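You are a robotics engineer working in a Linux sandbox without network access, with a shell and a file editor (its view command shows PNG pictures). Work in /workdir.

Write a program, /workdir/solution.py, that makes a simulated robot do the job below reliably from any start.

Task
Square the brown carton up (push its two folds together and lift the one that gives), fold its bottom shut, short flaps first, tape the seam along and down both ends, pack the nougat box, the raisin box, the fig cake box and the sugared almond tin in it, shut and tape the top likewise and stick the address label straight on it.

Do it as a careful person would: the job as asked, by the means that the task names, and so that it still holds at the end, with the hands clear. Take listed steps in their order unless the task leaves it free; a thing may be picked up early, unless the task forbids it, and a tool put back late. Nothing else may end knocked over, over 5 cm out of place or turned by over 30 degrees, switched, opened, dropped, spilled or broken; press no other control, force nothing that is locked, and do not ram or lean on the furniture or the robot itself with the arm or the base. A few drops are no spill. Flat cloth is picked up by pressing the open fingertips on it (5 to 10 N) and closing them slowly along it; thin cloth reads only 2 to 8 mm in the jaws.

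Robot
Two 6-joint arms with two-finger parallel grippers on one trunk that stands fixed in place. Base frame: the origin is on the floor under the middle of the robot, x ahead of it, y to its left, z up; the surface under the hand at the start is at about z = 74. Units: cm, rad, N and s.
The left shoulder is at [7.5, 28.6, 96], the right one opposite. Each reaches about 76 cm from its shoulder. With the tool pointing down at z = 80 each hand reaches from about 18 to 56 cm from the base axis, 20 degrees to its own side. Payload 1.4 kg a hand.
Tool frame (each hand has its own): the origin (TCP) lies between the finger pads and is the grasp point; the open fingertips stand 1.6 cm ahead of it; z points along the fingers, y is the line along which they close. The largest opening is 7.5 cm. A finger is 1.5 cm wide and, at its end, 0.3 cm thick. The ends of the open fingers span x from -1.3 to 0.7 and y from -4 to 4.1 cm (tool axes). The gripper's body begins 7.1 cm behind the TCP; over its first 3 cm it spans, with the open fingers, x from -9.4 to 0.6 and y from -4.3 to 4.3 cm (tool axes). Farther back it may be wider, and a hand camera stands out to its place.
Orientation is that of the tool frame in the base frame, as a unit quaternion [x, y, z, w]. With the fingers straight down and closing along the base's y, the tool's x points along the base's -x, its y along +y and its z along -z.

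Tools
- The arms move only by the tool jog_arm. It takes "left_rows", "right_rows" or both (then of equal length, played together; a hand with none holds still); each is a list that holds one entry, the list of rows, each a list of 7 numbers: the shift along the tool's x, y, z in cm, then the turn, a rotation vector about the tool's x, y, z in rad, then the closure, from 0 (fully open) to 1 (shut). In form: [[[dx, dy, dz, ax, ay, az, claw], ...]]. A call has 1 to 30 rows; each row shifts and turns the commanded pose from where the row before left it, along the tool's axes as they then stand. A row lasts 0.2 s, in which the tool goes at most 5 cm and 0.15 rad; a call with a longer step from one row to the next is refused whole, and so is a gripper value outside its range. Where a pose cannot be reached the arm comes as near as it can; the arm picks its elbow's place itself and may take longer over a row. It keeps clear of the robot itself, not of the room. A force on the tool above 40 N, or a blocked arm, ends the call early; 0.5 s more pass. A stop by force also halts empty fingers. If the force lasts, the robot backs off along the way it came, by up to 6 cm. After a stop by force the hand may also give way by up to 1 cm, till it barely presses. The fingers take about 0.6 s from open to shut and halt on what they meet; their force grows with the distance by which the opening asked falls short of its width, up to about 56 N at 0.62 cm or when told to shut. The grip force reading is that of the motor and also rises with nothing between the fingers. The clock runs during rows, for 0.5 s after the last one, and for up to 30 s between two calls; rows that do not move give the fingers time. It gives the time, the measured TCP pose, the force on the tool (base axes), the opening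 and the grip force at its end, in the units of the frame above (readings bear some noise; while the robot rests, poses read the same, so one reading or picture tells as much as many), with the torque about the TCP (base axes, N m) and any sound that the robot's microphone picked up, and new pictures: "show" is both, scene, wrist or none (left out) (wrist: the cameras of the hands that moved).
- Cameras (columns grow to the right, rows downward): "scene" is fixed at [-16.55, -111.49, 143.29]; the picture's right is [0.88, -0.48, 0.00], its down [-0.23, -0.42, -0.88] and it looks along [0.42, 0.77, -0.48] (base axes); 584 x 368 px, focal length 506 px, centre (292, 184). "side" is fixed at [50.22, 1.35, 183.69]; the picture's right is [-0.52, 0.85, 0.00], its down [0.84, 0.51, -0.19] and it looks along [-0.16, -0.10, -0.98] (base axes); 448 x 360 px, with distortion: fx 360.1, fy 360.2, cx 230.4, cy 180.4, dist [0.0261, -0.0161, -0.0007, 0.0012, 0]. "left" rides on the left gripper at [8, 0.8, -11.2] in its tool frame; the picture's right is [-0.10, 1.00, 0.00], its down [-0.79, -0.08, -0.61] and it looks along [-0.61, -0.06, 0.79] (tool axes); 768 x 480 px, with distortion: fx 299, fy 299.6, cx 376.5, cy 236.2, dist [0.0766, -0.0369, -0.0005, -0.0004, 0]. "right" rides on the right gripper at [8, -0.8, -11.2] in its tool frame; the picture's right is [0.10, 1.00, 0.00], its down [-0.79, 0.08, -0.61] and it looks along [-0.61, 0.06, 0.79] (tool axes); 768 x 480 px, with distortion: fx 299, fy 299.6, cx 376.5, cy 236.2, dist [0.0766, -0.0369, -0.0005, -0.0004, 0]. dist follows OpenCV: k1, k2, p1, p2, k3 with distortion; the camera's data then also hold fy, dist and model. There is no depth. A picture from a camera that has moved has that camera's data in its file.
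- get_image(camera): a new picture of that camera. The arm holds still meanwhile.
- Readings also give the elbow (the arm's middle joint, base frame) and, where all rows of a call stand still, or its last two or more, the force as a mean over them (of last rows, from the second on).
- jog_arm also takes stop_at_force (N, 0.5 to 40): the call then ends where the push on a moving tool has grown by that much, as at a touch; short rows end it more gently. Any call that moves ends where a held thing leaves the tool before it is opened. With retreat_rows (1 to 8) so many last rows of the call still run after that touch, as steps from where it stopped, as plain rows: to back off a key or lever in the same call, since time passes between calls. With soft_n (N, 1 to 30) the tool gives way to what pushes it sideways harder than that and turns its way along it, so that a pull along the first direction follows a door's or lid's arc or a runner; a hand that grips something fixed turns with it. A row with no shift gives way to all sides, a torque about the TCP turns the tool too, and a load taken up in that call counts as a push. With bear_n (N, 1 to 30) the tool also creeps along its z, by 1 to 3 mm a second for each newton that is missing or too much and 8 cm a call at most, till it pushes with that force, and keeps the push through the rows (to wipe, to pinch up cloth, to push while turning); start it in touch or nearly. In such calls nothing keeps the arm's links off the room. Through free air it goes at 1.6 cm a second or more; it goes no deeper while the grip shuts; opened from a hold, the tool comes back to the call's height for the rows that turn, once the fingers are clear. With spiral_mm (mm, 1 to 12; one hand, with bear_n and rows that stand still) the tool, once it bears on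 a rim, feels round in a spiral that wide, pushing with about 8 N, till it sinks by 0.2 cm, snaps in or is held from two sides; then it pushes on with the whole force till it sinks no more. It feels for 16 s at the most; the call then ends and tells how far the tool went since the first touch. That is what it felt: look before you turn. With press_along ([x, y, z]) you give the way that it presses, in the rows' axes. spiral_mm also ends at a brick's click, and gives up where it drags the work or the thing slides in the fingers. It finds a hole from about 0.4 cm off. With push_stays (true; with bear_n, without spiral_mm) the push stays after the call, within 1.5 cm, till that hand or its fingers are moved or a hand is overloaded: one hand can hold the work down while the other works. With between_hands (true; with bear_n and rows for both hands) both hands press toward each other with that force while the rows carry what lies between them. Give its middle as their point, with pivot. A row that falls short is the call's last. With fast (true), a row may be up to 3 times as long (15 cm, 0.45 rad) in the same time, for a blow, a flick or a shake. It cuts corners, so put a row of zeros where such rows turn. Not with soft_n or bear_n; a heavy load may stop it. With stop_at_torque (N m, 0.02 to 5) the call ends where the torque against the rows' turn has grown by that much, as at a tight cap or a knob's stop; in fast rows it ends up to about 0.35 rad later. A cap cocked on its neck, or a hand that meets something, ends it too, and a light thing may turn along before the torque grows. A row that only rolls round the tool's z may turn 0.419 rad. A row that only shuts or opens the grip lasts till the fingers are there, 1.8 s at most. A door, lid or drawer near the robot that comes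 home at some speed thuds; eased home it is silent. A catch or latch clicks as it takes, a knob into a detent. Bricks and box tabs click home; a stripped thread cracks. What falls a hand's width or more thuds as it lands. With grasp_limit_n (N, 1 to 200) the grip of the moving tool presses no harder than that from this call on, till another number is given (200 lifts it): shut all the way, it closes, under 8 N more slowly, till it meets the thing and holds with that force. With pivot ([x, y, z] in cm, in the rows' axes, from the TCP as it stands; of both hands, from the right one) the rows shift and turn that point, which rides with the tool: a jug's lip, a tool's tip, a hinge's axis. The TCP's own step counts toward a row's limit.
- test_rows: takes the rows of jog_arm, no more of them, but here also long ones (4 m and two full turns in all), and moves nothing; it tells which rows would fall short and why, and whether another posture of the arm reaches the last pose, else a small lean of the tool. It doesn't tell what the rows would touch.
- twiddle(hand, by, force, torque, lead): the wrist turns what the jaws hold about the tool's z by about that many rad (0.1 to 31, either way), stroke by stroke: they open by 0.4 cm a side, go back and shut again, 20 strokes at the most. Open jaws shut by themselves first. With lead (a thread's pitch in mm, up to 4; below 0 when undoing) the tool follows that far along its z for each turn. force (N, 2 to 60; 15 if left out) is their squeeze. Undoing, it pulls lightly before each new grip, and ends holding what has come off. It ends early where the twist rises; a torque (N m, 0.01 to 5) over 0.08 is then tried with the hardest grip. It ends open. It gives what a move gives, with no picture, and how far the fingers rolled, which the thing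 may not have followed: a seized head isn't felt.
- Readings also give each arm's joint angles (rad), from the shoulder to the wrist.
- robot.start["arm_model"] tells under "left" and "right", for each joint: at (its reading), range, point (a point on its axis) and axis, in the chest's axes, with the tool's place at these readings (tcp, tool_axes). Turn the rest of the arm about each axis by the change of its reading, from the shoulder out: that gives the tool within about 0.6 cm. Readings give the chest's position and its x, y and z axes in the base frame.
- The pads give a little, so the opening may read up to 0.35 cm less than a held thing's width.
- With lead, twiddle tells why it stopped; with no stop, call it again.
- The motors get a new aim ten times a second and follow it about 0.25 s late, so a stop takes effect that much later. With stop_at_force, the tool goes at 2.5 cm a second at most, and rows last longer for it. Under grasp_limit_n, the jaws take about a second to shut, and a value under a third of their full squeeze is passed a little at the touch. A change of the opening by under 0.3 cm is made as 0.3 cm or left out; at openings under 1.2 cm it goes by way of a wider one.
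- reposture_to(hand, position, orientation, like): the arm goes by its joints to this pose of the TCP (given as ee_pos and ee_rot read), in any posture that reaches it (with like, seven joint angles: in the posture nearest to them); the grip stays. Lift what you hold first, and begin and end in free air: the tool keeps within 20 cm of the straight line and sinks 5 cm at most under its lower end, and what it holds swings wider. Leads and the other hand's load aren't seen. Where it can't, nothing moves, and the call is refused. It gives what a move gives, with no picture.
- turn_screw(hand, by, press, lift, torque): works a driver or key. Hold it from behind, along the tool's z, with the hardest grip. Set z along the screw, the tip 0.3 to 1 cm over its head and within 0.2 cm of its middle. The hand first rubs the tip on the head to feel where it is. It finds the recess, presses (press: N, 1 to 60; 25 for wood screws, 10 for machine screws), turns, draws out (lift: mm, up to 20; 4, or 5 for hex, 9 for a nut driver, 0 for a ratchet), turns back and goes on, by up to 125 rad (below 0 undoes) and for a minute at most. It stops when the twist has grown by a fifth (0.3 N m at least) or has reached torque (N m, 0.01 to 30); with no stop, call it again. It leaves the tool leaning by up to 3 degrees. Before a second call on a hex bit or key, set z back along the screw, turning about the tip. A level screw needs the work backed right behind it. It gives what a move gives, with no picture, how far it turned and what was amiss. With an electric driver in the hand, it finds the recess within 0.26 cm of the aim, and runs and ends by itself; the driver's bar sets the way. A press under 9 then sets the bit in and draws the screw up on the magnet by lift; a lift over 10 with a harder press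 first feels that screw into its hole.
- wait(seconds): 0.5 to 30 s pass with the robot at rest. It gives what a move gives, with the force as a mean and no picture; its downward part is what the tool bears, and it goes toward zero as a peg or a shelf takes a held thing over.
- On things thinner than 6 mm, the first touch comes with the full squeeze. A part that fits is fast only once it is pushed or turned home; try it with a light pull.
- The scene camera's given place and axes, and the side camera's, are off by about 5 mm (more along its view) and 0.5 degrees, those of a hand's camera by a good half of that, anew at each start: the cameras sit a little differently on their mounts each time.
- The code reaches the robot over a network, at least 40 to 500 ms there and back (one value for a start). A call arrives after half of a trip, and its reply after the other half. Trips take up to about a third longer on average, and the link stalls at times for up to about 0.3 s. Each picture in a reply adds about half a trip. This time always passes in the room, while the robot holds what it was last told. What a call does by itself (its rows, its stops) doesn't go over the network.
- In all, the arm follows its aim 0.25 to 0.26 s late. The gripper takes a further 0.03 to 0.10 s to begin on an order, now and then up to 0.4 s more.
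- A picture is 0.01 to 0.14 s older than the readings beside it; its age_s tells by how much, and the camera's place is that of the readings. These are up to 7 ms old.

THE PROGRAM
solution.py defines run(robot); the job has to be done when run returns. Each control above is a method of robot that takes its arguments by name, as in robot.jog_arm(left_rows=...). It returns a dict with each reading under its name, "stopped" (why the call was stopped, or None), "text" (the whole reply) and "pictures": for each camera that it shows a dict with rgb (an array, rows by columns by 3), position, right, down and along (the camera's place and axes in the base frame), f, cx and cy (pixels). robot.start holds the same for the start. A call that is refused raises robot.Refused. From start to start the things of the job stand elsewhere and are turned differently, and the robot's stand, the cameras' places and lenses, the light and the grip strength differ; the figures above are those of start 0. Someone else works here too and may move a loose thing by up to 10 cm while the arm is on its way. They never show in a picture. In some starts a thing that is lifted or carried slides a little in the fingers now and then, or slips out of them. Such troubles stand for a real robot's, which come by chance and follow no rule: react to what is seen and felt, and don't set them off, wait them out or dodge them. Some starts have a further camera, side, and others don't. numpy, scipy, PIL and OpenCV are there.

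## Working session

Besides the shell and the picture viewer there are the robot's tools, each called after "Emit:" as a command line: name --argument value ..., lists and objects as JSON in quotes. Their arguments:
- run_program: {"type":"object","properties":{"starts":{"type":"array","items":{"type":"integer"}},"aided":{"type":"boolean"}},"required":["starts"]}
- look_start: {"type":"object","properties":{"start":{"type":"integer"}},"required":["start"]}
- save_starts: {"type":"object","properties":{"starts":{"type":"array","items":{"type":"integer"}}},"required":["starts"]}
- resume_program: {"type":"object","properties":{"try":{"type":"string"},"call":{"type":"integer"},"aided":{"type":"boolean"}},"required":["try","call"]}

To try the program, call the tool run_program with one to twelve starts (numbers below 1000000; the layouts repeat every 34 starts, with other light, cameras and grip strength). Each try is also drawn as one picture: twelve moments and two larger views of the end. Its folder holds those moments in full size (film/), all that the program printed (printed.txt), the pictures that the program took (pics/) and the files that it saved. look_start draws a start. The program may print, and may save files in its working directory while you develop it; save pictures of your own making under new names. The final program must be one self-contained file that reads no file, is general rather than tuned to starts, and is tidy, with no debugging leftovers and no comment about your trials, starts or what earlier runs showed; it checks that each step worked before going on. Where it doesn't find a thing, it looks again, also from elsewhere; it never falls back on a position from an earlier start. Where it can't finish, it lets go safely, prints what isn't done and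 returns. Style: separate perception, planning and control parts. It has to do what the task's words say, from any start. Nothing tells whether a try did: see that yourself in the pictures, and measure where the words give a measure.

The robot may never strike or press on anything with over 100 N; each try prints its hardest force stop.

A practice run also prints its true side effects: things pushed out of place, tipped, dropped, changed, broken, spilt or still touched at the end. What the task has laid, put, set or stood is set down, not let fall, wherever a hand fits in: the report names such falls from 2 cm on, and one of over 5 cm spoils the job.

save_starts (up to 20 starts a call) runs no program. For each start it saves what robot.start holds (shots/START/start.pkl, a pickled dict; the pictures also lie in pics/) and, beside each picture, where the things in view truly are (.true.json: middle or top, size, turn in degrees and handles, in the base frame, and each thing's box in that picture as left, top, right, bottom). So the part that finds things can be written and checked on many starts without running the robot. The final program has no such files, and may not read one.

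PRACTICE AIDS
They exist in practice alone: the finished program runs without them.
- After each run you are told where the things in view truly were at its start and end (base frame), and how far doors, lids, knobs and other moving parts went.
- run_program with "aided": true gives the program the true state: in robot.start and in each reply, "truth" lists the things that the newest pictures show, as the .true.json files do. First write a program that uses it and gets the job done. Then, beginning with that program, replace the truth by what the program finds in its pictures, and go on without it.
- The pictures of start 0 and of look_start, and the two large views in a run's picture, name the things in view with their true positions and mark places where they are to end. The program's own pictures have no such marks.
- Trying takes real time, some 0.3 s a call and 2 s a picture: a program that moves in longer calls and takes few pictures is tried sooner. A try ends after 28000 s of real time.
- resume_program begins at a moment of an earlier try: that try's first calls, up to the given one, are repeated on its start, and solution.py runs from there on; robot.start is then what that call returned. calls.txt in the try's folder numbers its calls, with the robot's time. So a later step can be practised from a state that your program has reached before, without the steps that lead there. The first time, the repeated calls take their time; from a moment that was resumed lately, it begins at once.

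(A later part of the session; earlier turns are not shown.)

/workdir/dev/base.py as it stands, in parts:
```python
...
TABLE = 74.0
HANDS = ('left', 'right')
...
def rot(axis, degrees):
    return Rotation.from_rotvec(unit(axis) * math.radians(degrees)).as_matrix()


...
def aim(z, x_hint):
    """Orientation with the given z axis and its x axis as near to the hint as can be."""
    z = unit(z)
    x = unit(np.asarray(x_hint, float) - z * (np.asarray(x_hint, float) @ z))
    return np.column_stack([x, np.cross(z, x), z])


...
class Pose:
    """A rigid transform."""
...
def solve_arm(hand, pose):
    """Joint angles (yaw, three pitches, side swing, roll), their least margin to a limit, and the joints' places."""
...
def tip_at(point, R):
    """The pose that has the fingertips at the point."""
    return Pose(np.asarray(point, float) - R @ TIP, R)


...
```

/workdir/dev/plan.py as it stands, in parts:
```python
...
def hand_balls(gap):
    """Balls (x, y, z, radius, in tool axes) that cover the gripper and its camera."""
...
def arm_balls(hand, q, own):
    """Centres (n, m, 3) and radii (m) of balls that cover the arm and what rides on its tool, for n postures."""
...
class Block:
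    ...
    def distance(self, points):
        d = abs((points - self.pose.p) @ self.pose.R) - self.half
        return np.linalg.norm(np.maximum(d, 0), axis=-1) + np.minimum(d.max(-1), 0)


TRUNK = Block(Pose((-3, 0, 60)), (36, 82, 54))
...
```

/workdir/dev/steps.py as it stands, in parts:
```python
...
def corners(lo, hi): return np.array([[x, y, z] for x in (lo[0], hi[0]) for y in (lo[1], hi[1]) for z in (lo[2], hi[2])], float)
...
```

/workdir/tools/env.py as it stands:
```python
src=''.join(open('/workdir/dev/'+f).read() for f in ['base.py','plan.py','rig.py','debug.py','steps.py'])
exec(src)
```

View /workdir/view/a.png

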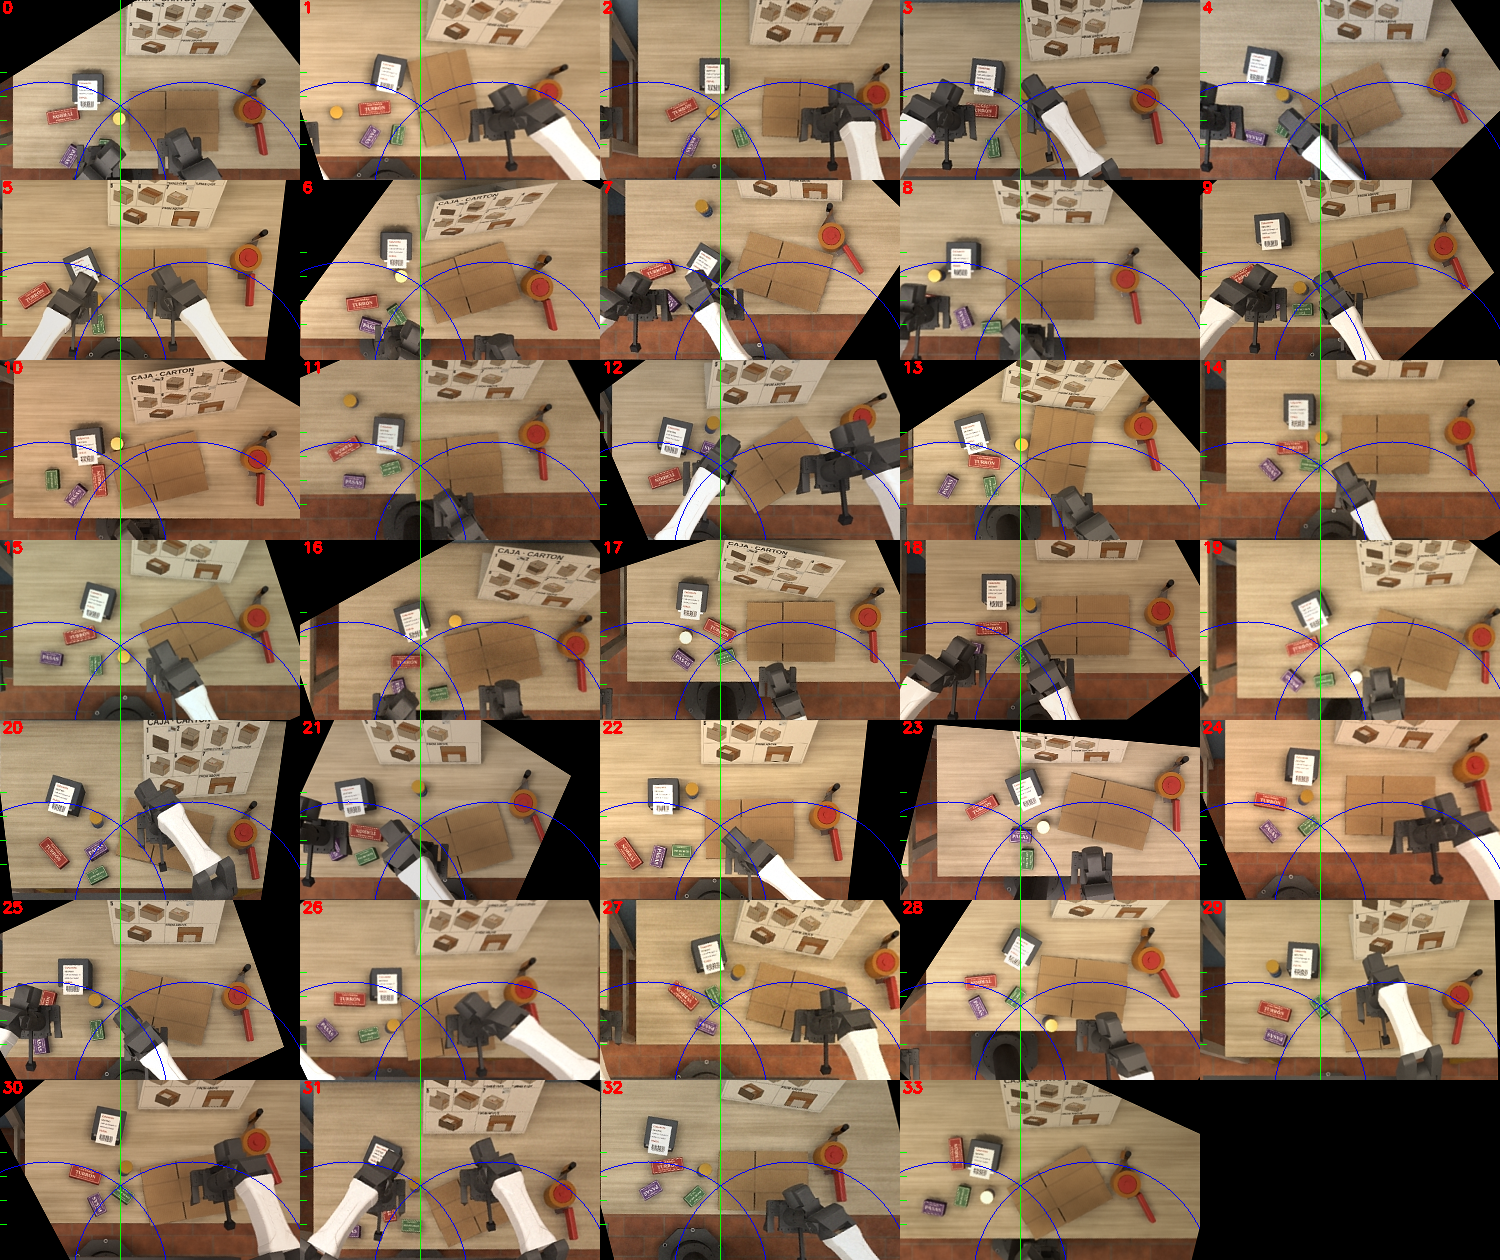

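```bash
cd /workdir; cat > tools/flipsearch.py <<'E'
exec(open('/workdir/tools/env.py').read())
import itertools
pts=corners((-11.3,-7.8,-9.5),(11.3,7.8,7.9))
def mg(hand,P,gap):
    q,m,_=solve_arm(hand,P)
    if m<-0.3: return m
    c,r=arm_balls(hand,q,hand_balls(gap))
    return min(m,((c[0][9*2+1:,2]-r[19:]-TABLE).min()-0.5)/10,(TRUNK.distance(c[0])-r).min()/10)
def driver(H,sg,a,cam,t):
    # sg +1: left hand. H turned by a about y
    R=aim(-Y*sg,Z*cam)@rot(Y,t)
    return H@Pose(R=rot(Y,a))@tip_at(Y*sg*7.85,R)
T=np.arange(-50,51,10)
def run(hand,x,y,yaw,dirn,cam,gap=7.5):
    sg=1 if hand=='left' else -1
    best=None; hist=[]
    for a in np.arange(0,181,15):
        depth=-(pts@rot(Y,a*dirn).T)[:,2].min()
        H=Pose((x,y,TABLE+depth+(1.5 if 0<a<180 else 0)),rot(Z,yaw))
        m=np.array([mg(hand,driver(H,sg,a*dirn,cam,t),gap) for t in T])
        if best is not None:
            m=np.minimum(m,ndimage.maximum_filter1d(best,3,mode='nearest'))
        best=m; hist.append(m)
    k=int(np.argmax(best)); path=[T[k]]
    for m in hist[-2::-1]:
        lo=max(k-1,0); k=lo+int(np.argmax(m[lo:k+2])); path.append(T[k])
    return best.max(),path[::-1]
for hand in HANDS:
  for dirn,cam in itertools.product((1,-1),(1,-1)):
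    print(hand,dirn,cam,[round(run(hand,x,y,yaw,dirn,cam)[0],2) for x,y,yaw in ((48,-11,0),(52,-11,0),(56,-11,0),(48,-11,20),(48,-11,-20),(48,-2,0),(48,-20,0))],[int(t) for t in run(hand,50,-11,0,dirn,cam)[1]])
E
python3 tools/flipsearch.py | sed 's/np.float64//g'
```

```text
left 1 1 [(-0.53), (-0.42), (-0.41), (-0.69), (-0.81), (-0.2), (-0.46)] [20, 10, 10, 0, 0, -10, -10, -10, -10, -10, -10, -10, 0]
left 1 -1 [(-0.04), (0.0), (0.03), (-0.52), (-0.79), (0.09), (-0.22)] [20, 10, 0, 0, 0, 0, -10, -20, -30, -40, -50, -50, -50]
left -1 1 [(-0.04), (0.0), (0.03), (-0.52), (-0.81), (0.09), (-0.22)] [-50, -50, -50, -50, -50, -40, -30, -20, -10, -10, 0, 10, 20]
left -1 -1 [(-0.51), (-0.41), (-0.41), (-0.69), (-0.88), (-0.19), (-0.46)] [40, 30, 30, 20, 20, 10, 0, 0, 0, 10, 10, 10, 20]
right 1 1 [(-0.65), (-0.87), (-0.89), (-1.2), (-0.22), (-0.04), (-0.8)] [-40, -30, -20, -10, -10, 0, 0, 10, 10, 10, 10, 10, 10]
right 1 -1 [(-1.2), (-1.07), (-0.91), (-1.15), (-0.02), (0.0), (-1.2)] [-50, -50, -50, -50, -50, -50, -50, -50, -50, -50, -50, -50, -50]
right -1 1 [(-1.2), (-1.05), (-0.94), (-1.17), (-0.02), (0.0), (-1.2)] [-50, -50, -50, -50, -40, -30, -20, -20, -30, -30, -40, -50, -50]
right -1 -1 [(-0.65), (-0.87), (-0.93), (-1.19), (-0.2), (-0.04), (-0.79)] [50, 50, 50, 40, 30, 20, 10, 0, -10, -20, -30, -40, -50]
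```

```bash
cd /workdir; ls; wc -l dev/*.py tools/*.py
```

```text
dev
pics
runs
shots
solution.py
start0
tools
view
  208 dev/base.py
  124 dev/debug.py
   37 dev/exp.py
   26 dev/exp2.py
   28 dev/exp_chain.py
   54 dev/exp_square.py
  158 dev/plan.py
  180 dev/rig.py
  308 dev/steps.py
   19 tools/common.py
   43 tools/dry.py
    2 tools/env.py
   30 tools/fitarms.py
   24 tools/fitarms2.py
   23 tools/fitbody.py
   30 tools/flipsearch.py
   11 tools/lg.py
   13 tools/maps.py
   10 tools/mk.py
   15 tools/mont.py
   16 tools/ov0.py
   24 tools/stationB.py
   35 tools/tapesearch.py
   16 tools/tapesearch2.py
    6 tools/up.py
   12 tools/v.py
 1452 total
```

```bash
cd /workdir; cat dev/base.py dev/plan.py
```

```text
import math
import re

import cv2
import numpy as np
from scipy import ndimage, optimize
from scipy.spatial.transform import Rotation

X, Y, Z = np.eye(3)
TABLE = 74.0
HANDS = ('left', 'right')


def vec(*a):
    return np.array(a, float)


def unit(v):
    v = np.asarray(v, float)
    return v / np.linalg.norm(v)


def rot(axis, degrees):
    return Rotation.from_rotvec(unit(axis) * math.radians(degrees)).as_matrix()


def rotvec(R):
    return Rotation.from_matrix(R).as_rotvec()


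def from_rotvec(v):
    return Rotation.from_rotvec(v).as_matrix()


def wrap(degrees, period=360.0):
    return (degrees + period / 2) % period - period / 2


def heading(v):
    return math.degrees(math.atan2(v[1], v[0]))


def aim(z, x_hint):
    """Orientation with the given z axis and its x axis as near to the hint as can be."""
    z = unit(z)
    x = unit(np.asarray(x_hint, float) - z * (np.asarray(x_hint, float) @ z))
    return np.column_stack([x, np.cross(z, x), z])


def down(yaw=0.0, tilt=0.0, lean=0.0):
    """Tool facing yaw with the fingers down, then swung forward by tilt and to its left by lean."""
    return rot(Z, yaw) @ rot(Y, -tilt) @ rot(X, lean) @ np.diag([-1.0, 1.0, -1.0])


class Pose:
    """A rigid transform."""

    def __init__(self, p=(0, 0, 0), R=None):
        self.p = np.array(p, float)
        self.R = np.eye(3) if R is None else np.array(R, float)

    def __matmul__(self, other):
        if isinstance(other, Pose):
            return Pose(self.R @ other.p + self.p, self.R @ other.R)
        return np.asarray(other, float) @ self.R.T + self.p

    def inv(self):
        return Pose(-self.R.T @ self.p, self.R.T)

    def shifted(self, d):
        return Pose(self.p + d, self.R)

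    def ahead(self, distance):
        return self.shifted(self.R[:, 2] * distance)

    def turned(self, axis, degrees, about=None):
        about = self.p if about is None else np.asarray(about, float)
        R = rot(axis, degrees)
        return Pose(R @ (self.p - about) + about, R @ self.R)

    def toward(self, other, t):
        return Pose(self.p + (other.p - self.p) * t, self.R @ from_rotvec(rotvec(self.R.T @ other.R) * t))

    def gap(self, other):
        """Distance (cm) and angle (rad) to another pose."""
        return np.linalg.norm(other.p - self.p), np.linalg.norm(rotvec(self.R.T @ other.R))


class Camera:
    """A picture with the pinhole model and pose of the camera that took it."""

    def __init__(self, picture):
        self.rgb = picture.get('rgb')
        u, _, vt = np.linalg.svd(np.column_stack([picture['right'], picture['down'], picture['along']]))
        self.pose = Pose(picture['position'], u @ vt)
        self.f = vec(picture['f'], picture.get('fy', picture['f']))
        self.c = vec(picture['cx'], picture['cy'])
        self.dist = np.array(picture.get('dist', np.zeros(5)), float)

    def rays(self, uv):
        K = np.array([[self.f[0], 0, self.c[0]], [0, self.f[1], self.c[1]], [0, 0, 1]])
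        n = cv2.undistortPoints(np.array(uv, float).reshape(-1, 1, 2), K, self.dist).reshape(-1, 2)
        return np.c_[n, np.ones(len(n))] @ self.pose.R.T

    def on_level(self, uv, z):
        r = self.rays(uv)
        return self.pose.p + r * ((z - self.pose.p[2]) / r[:, 2])[:, None]

    def project(self, points, pose=None):
        """Pixels of the points; those behind the camera or far off its axis get -1000."""
        pose = pose or self.pose
        c = (np.asarray(points, float).reshape(-1, 3) - pose.p) @ pose.R
        n = c[:, :2] / np.maximum(c[:, 2:], 1e-6)
        r2 = (n ** 2).sum(1)
        bad = (c[:, 2] < 1.0) | (r2 > 2.4)
        r2[bad], n[bad] = 0, 0
        k1, k2, p1, p2, k3 = self.dist
        x, y = n.T
        gain = 1 + r2 * (k1 + r2 * (k2 + r2 * k3))
        uv = np.c_[x * gain + 2 * p1 * x * y + p2 * (r2 + 2 * x * x),
                   y * gain + p1 * (r2 + 2 * y * y) + 2 * p2 * x * y] * self.f + self.c
        uv[bad] = -1000
        return uv


# ---- arm kinematics
ARM_BASE = {'left': vec(6, 30, 96), 'right': vec(6, -30, 96)}
UPPER_ARM, FOREARM, FOREARM_BEND = 26.4, math.hypot(24.5, 6.0), math.atan2(6.0, 24.5)
JOINT_LOW = vec(-2.58, -1.53, 0.04, -1.53, -1.53, -2.05)
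JOINT_HIGH = vec(2.58, 2.05, 3.05, 1.53, 1.53, 2.05)
TOOL_DOWN = np.diag([-1.0, 1.0, -1.0])


def solve_arm(hand, pose):
    """Joint angles (yaw, three pitches, side swing, roll), their least margin to a limit, and the joints' places."""
    base = ARM_BASE[hand]
    wrist = pose @ vec(-4.4, 0, -16.63)
    yaw = math.atan2(wrist[1] - base[1], wrist[0] - base[0])
    c, s = math.cos(yaw), math.sin(yaw)
    M = np.array([[c, s, 0], [-s, c, 0], [0, 0, 1]]) @ pose.R @ TOOL_DOWN
    pitch, swing, roll = math.atan2(M[0, 2], M[2, 2]), -math.asin(np.clip(M[1, 2], -1, 1)), math.atan2(M[1, 0], M[1, 1])
    out = vec(c, s, 0)
    shoulder = base + 2 * out
    joint4 = wrist + 7.4 * (out * math.sin(pitch) + Z * math.cos(pitch))
    r, h = (joint4 - shoulder) @ out, joint4[2] - shoulder[2]
    span = math.hypot(r, h)
    cos_bend = (span ** 2 - UPPER_ARM ** 2 - FOREARM ** 2) / (2 * UPPER_ARM * FOREARM)
    bend = math.acos(np.clip(cos_bend, -1, 1))
    lean = math.atan2(r, h) - math.atan2(FOREARM * math.sin(bend), UPPER_ARM + FOREARM * math.cos(bend))
    elbow_angle = bend + FOREARM_BEND
    q = vec(yaw, lean, elbow_angle, (pitch - lean - elbow_angle + 2 * math.pi) % (2 * math.pi) - math.pi, swing, roll)
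    margin = min((q - JOINT_LOW).min(), (JOINT_HIGH - q).min(), (UPPER_ARM + FOREARM - 0.3 - span) / 10)
    elbow = shoulder + UPPER_ARM * (out * math.sin(lean) + Z * math.cos(lean))
    return q, margin, np.array([shoulder, elbow, joint4, wrist])


def joint_axes(hand, q):
    """Axes of the six joints, a point on each, and the tool's pose."""
    R = rot(Z, math.degrees(q[0]))
    side, out = R[:, 1], R[:, 0]
    shoulder = ARM_BASE[hand] + 2 * out
    elbow = shoulder + UPPER_ARM * (out * math.sin(q[1]) + Z * math.cos(q[1]))
    a = q[1] + q[2] - FOREARM_BEND
    joint4 = elbow + FOREARM * (out * math.sin(a) + Z * math.cos(a))
    R = R @ from_rotvec(Y * (q[1] + q[2] + q[3] - math.pi))
    wrist, swing_axis = joint4 - 7.4 * R[:, 2], R[:, 0]
    R = R @ from_rotvec(X * q[4]) @ from_rotvec(Z * q[5])
    tool = Pose(wrist, R @ TOOL_DOWN) @ Pose((4.4, 0, 16.63))
    return (np.array([Z, side, side, side, swing_axis, R[:, 2]]),
            np.array([ARM_BASE[hand], shoulder, elbow, joint4, wrist, wrist]), tool)


def arm_spheres(hand, pose):
    """Centres and radii of spheres that cover the arm from its elbow on."""
    shoulder, elbow, joint4, wrist = solve_arm(hand, pose)[2]
    motor = np.cross(unit(wrist - joint4), unit(np.cross(Z, wrist - shoulder)))
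    centres = [*(pose @ np.array([[-0.4, 0, -1], [-3.6, 0, -5.6], [-3.5, 0, -10.5]])), wrist, wrist + 4.8 * motor, joint4,
               0.7 * joint4 + 0.3 * elbow, 0.35 * joint4 + 0.65 * elbow]
    return np.array(centres), vec(1.0, 2.6, 4.6, 4.7, 4.7, 6.0, 3.5, 3.7)


def arms_apart(left, right):
    """The room (cm) between the two arms."""
    (a, r), (b, _) = arm_spheres('left', left), arm_spheres('right', right)
    return (np.linalg.norm(a[:, None] - b, axis=-1) - r[:, None] - r).min()


JOINT_STIFFNESS = vec(80, 80, 80, 10, 10, 10) * 100
TIP = vec(-0.25, 0, 1.6)


def tip_at(point, R):
    """The pose that has the fingertips at the point."""
    return Pose(np.asarray(point, float) - R @ TIP, R)


class Push:
    """A pose at which the tool is to exert a force (base axes) at a point of its own (tool axes)."""

    def __init__(self, pose, force=(0, 0, 0), point=TIP):
        self.pose, self.force, self.point = pose, np.array(force, float), np.array(point, float)

    def torques(self, hand):
        """The joint torques, lessened where the command would lie so far off that the arm counts as blocked."""
        axes, origins, _ = joint_axes(hand, solve_arm(hand, self.pose)[0])
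        levers = np.cross(axes, self.pose @ self.point - origins)
        torques = levers @ self.force
        return torques * min(1.0, 9.8 / max(np.linalg.norm(torques / JOINT_STIFFNESS @ levers), 1e-6))


# ---- room to move
def turns(axis, angles):
    """Rotation matrices about a base axis (0, 1 or 2) for many angles."""
    i, j = (axis + 1) % 3, (axis + 2) % 3
    R = np.zeros((len(angles), 3, 3))
    R[:, axis, axis], R[:, i, i], R[:, j, j] = 1, np.cos(angles), np.cos(angles)
    R[:, j, i], R[:, i, j] = np.sin(angles), -np.sin(angles)
    return R


def hand_balls(gap):
    """Balls (x, y, z, radius, in tool axes) that cover the gripper and its camera."""
    finger = [(-0.25, 0.15, 1.1, 0.6), (-0.4, 0.3, -0.3, 0.9), (-2, 0.3, -0.6, 0.7), (-0.6, 0.6, -2.6, 1.1), (-3.6, 0.6, -2.6, 1.0),
              (-0.7, 1.0, -5.2, 1.3), (-3.5, 1.0, -5.2, 1.3), (-6, 0.9, -4.7, 1.2), (-8.4, 1.0, -6, 1.2)]
    body = [(x, y, -8.3, 1.7) for x in (-0.9, -4.4, -7.9) for y in (-2.9, 0, 2.9)]
    rest = [(-4.4, 0, -12, 3.1), (0.5, 0, -12.3, 1.2), (4.2, 0, -12.3, 1.2), (8.4, 0, -12, 2.1)]
    fingers = [(x, side * (y + gap / 2), z, r) for x, y, z, r in finger for side in (1, -1)]
    return np.array([(-4.4, 0, -10, 3.0)] + fingers + body + rest, float)


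def arm_balls(hand, q, own):
    """Centres (n, m, 3) and radii (m) of balls that cover the arm and what rides on its tool, for n postures."""
    q = np.atleast_2d(q)
    R = turns(2, q[:, 0])
    out = R[:, :, 0]
    way = lambda a: out * np.sin(a)[:, None] + Z * np.cos(a)[:, None]
    shoulder = ARM_BASE[hand] + 2 * out
    elbow = shoulder + UPPER_ARM * way(q[:, 1])
    joint4 = elbow + FOREARM * way(q[:, 1] + q[:, 2] - FOREARM_BEND)
    R = R @ turns(1, q[:, 1:4].sum(1) - math.pi)
    wrist = joint4 - 7.4 * R[:, :, 2]
    links = [wrist, wrist + 5.6 * R[:, :, 0], joint4, 0.7 * joint4 + 0.3 * elbow, 0.4 * joint4 + 0.6 * elbow, elbow]
    R = R @ turns(0, q[:, 4]) @ turns(2, q[:, 5]) @ TOOL_DOWN
    tool = wrist[:, None] + (own[:, :3] + vec(4.4, 0, 16.63)) @ R.transpose(0, 2, 1)
    return np.concatenate([tool, np.stack(links, 1)], 1), np.r_[own[:, 3], 4.2, 4.2, 5.2, 3.6, 3.8, 5.0]


class Block:
    """A box in the room."""

    def __init__(self, pose, size):
        self.pose, self.half = pose, np.array(size, float) / 2

    def distance(self, points):
        d = abs((points - self.pose.p) @ self.pose.R) - self.half
        return np.linalg.norm(np.maximum(d, 0), axis=-1) + np.minimum(d.max(-1), 0)


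TRUNK = Block(Pose((-3, 0, 60)), (36, 82, 54))


class Space:
    """The room that one arm has among the blocks and beside the other arm."""

    def __init__(self, hand, own, blocks, other=None):
        self.hand, self.own, self.blocks, self.other = hand, own, list(blocks), other

    def rooms(self, q):
        """The least distance to each thing (columns), for each posture (rows)."""
        c, r = arm_balls(self.hand, q, self.own)
        post = np.linalg.norm(c - ARM_BASE[self.hand], axis=-1) - 8
        post[:, -4:] = 99
        trunk = TRUNK.distance(c) - 1.0
        trunk[:, 0] -= 4.4
        d = [c[..., 2] - TABLE, trunk, post] + [block.distance(c) for block in self.blocks]
        if self.other is not None:
            centres, radii = self.other
            d.append((np.linalg.norm(c[:, :, None] - centres, axis=-1) - radii).min(-1) - 2.0)
        return (np.array(d) - r).min(2).T

    def room(self, q):
        return self.rooms(q).min(1)

    def route(self, start, goal, spare=2.0):
        """Postures from start to goal that keep the spare room, or as much as the two ends have; None if there are none."""
        ends = np.array([start, goal])
        spare = np.r_[np.minimum(spare, (3.0, 1.0, 1.0)), np.full(self.rooms(ends).shape[1] - 3, spare)]
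        slack = np.minimum(self.rooms(ends) - 0.3, spare)
        weight = vec(40, 40, 30, 22, 18, 12)
        length = lambda a, b: np.linalg.norm((a - b) * weight, axis=-1)

        def advance(a, b):
            """The farthest posture on the line from a to b that can be reached freely."""
            q = np.linspace(a, b, int(length(a, b) / 1.2) + 2)
            need = np.minimum(spare, (slack + 0.2 * length(q[:, None], ends)[..., None]).min(1))
            hit = np.flatnonzero((self.rooms(q) < need).any(1))
            return q[max(hit[0] - 2, 0)] if len(hit) else b

        free = lambda a, b: advance(a, b) is b
        if free(start, goal):
            return [start, goal]
        random = np.random.default_rng(1)
        trees = [[(start, None)], [(goal, None)]]
        nearest = lambda tree, q: tree[int(np.argmin(length(np.array([node[0] for node in tree]), q)))]
        for i in range(1200):
            a, b = trees if i % 2 else trees[::-1]
            q = a[random.integers(len(a))][0] + random.normal(size=6) / weight * random.choice([2, 5, 12])
            q = np.clip(q, JOINT_LOW + vec(1, 1, 5, 1, 1, 1) * 0.1, JOINT_HIGH - 0.1)
            near = nearest(a, q)
            q = advance(near[0], q)
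            if length(q, near[0]) < 1:
                continue
            a.append((q, near))
            near = nearest(b, q)
            met = advance(near[0], q)
            if met is q:
                path = self.to_root(a[-1])[::-1] + self.to_root(near)
                return self.shorten(path if i % 2 else path[::-1], free, random)
            if length(met, near[0]) > 2:
                b.append((met, near))
        return None

    @staticmethod
    def to_root(node):
        return [node[0]] + (Space.to_root(node[1]) if node[1] else [])

    @staticmethod
    def shorten(path, free, random):
        for _ in range(60):
            i, j = np.sort(random.uniform(0, len(path) - 1, 2))
            a, b = (path[int(t)] + (path[int(t) + 1] - path[int(t)]) * (t % 1) for t in (i, j))
            if int(j) > int(i) and free(a, b):
                path = path[:int(i) + 1] + [a, b] + path[int(j) + 1:]
        return path


def rows_along(space, path):
    """Tool poses, a row apart, along a path of postures; slower where there is little room and at the ends."""
    hand = space.hand
    q = np.concatenate([np.linspace(a, b, 24, endpoint=False) for a, b in zip(path, path[1:])] + [path[-1:]])
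    poses = [joint_axes(hand, v)[2] for v in q]
    gaps = np.array([a.gap(b) for a, b in zip(poses, poses[1:])])
    pace = np.clip(np.delete(space.rooms(q[1:]), (1, 2), 1).min(1) / 6, 0.35, 1)
    cost = np.r_[0, np.cumsum(np.max([gaps[:, 0] / 4, gaps[:, 1] / 0.135, abs(np.diff(q, axis=0)).max(1) / 0.16], 0) / pace + 1e-9)]
    n = math.ceil(cost[-1]) + 1
    steps = np.r_[0.5, np.ones(max(n - 2, 0)), 0.5]
    at = np.cumsum(steps) / steps.sum() * cost[-1]
    return [joint_axes(hand, vec(*(np.interp(t, cost, q[:, k]) for k in range(6))))[2] for t in at]


# ---- the carton's shape
LENGTH, WIDTH, HEIGHT, FLAP, BOARD = 22.0, 15.0, 9.6, 7.5, 0.35


def carton_blocks(pose, upper=(0, 0), lower=(0, 0)):
    """Walls and flaps of the carton about its middle (x along it); flaps as (short, long) angles, folded inward."""
    blocks = []
    for yaw in (0, 90, 180, 270):
        long = yaw % 180 > 0
        span, off = (LENGTH, WIDTH / 2) if long else (WIDTH, LENGTH / 2)
        wall = pose @ Pose(R=rot(Z, yaw)) @ Pose(X * off)
        blocks.append(Block(wall, (BOARD, span, HEIGHT)))
        for side, angles in ((1, upper), (-1, lower)):
            hinge = Pose(Z * side * (HEIGHT / 2 - (0 if long else 0.4)), rot(Y, -side * angles[long]))
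            blocks.append(Block(wall @ hinge @ Pose(Z * side * FLAP / 2), (BOARD, span - 0.5, FLAP)))
    return blocks
```

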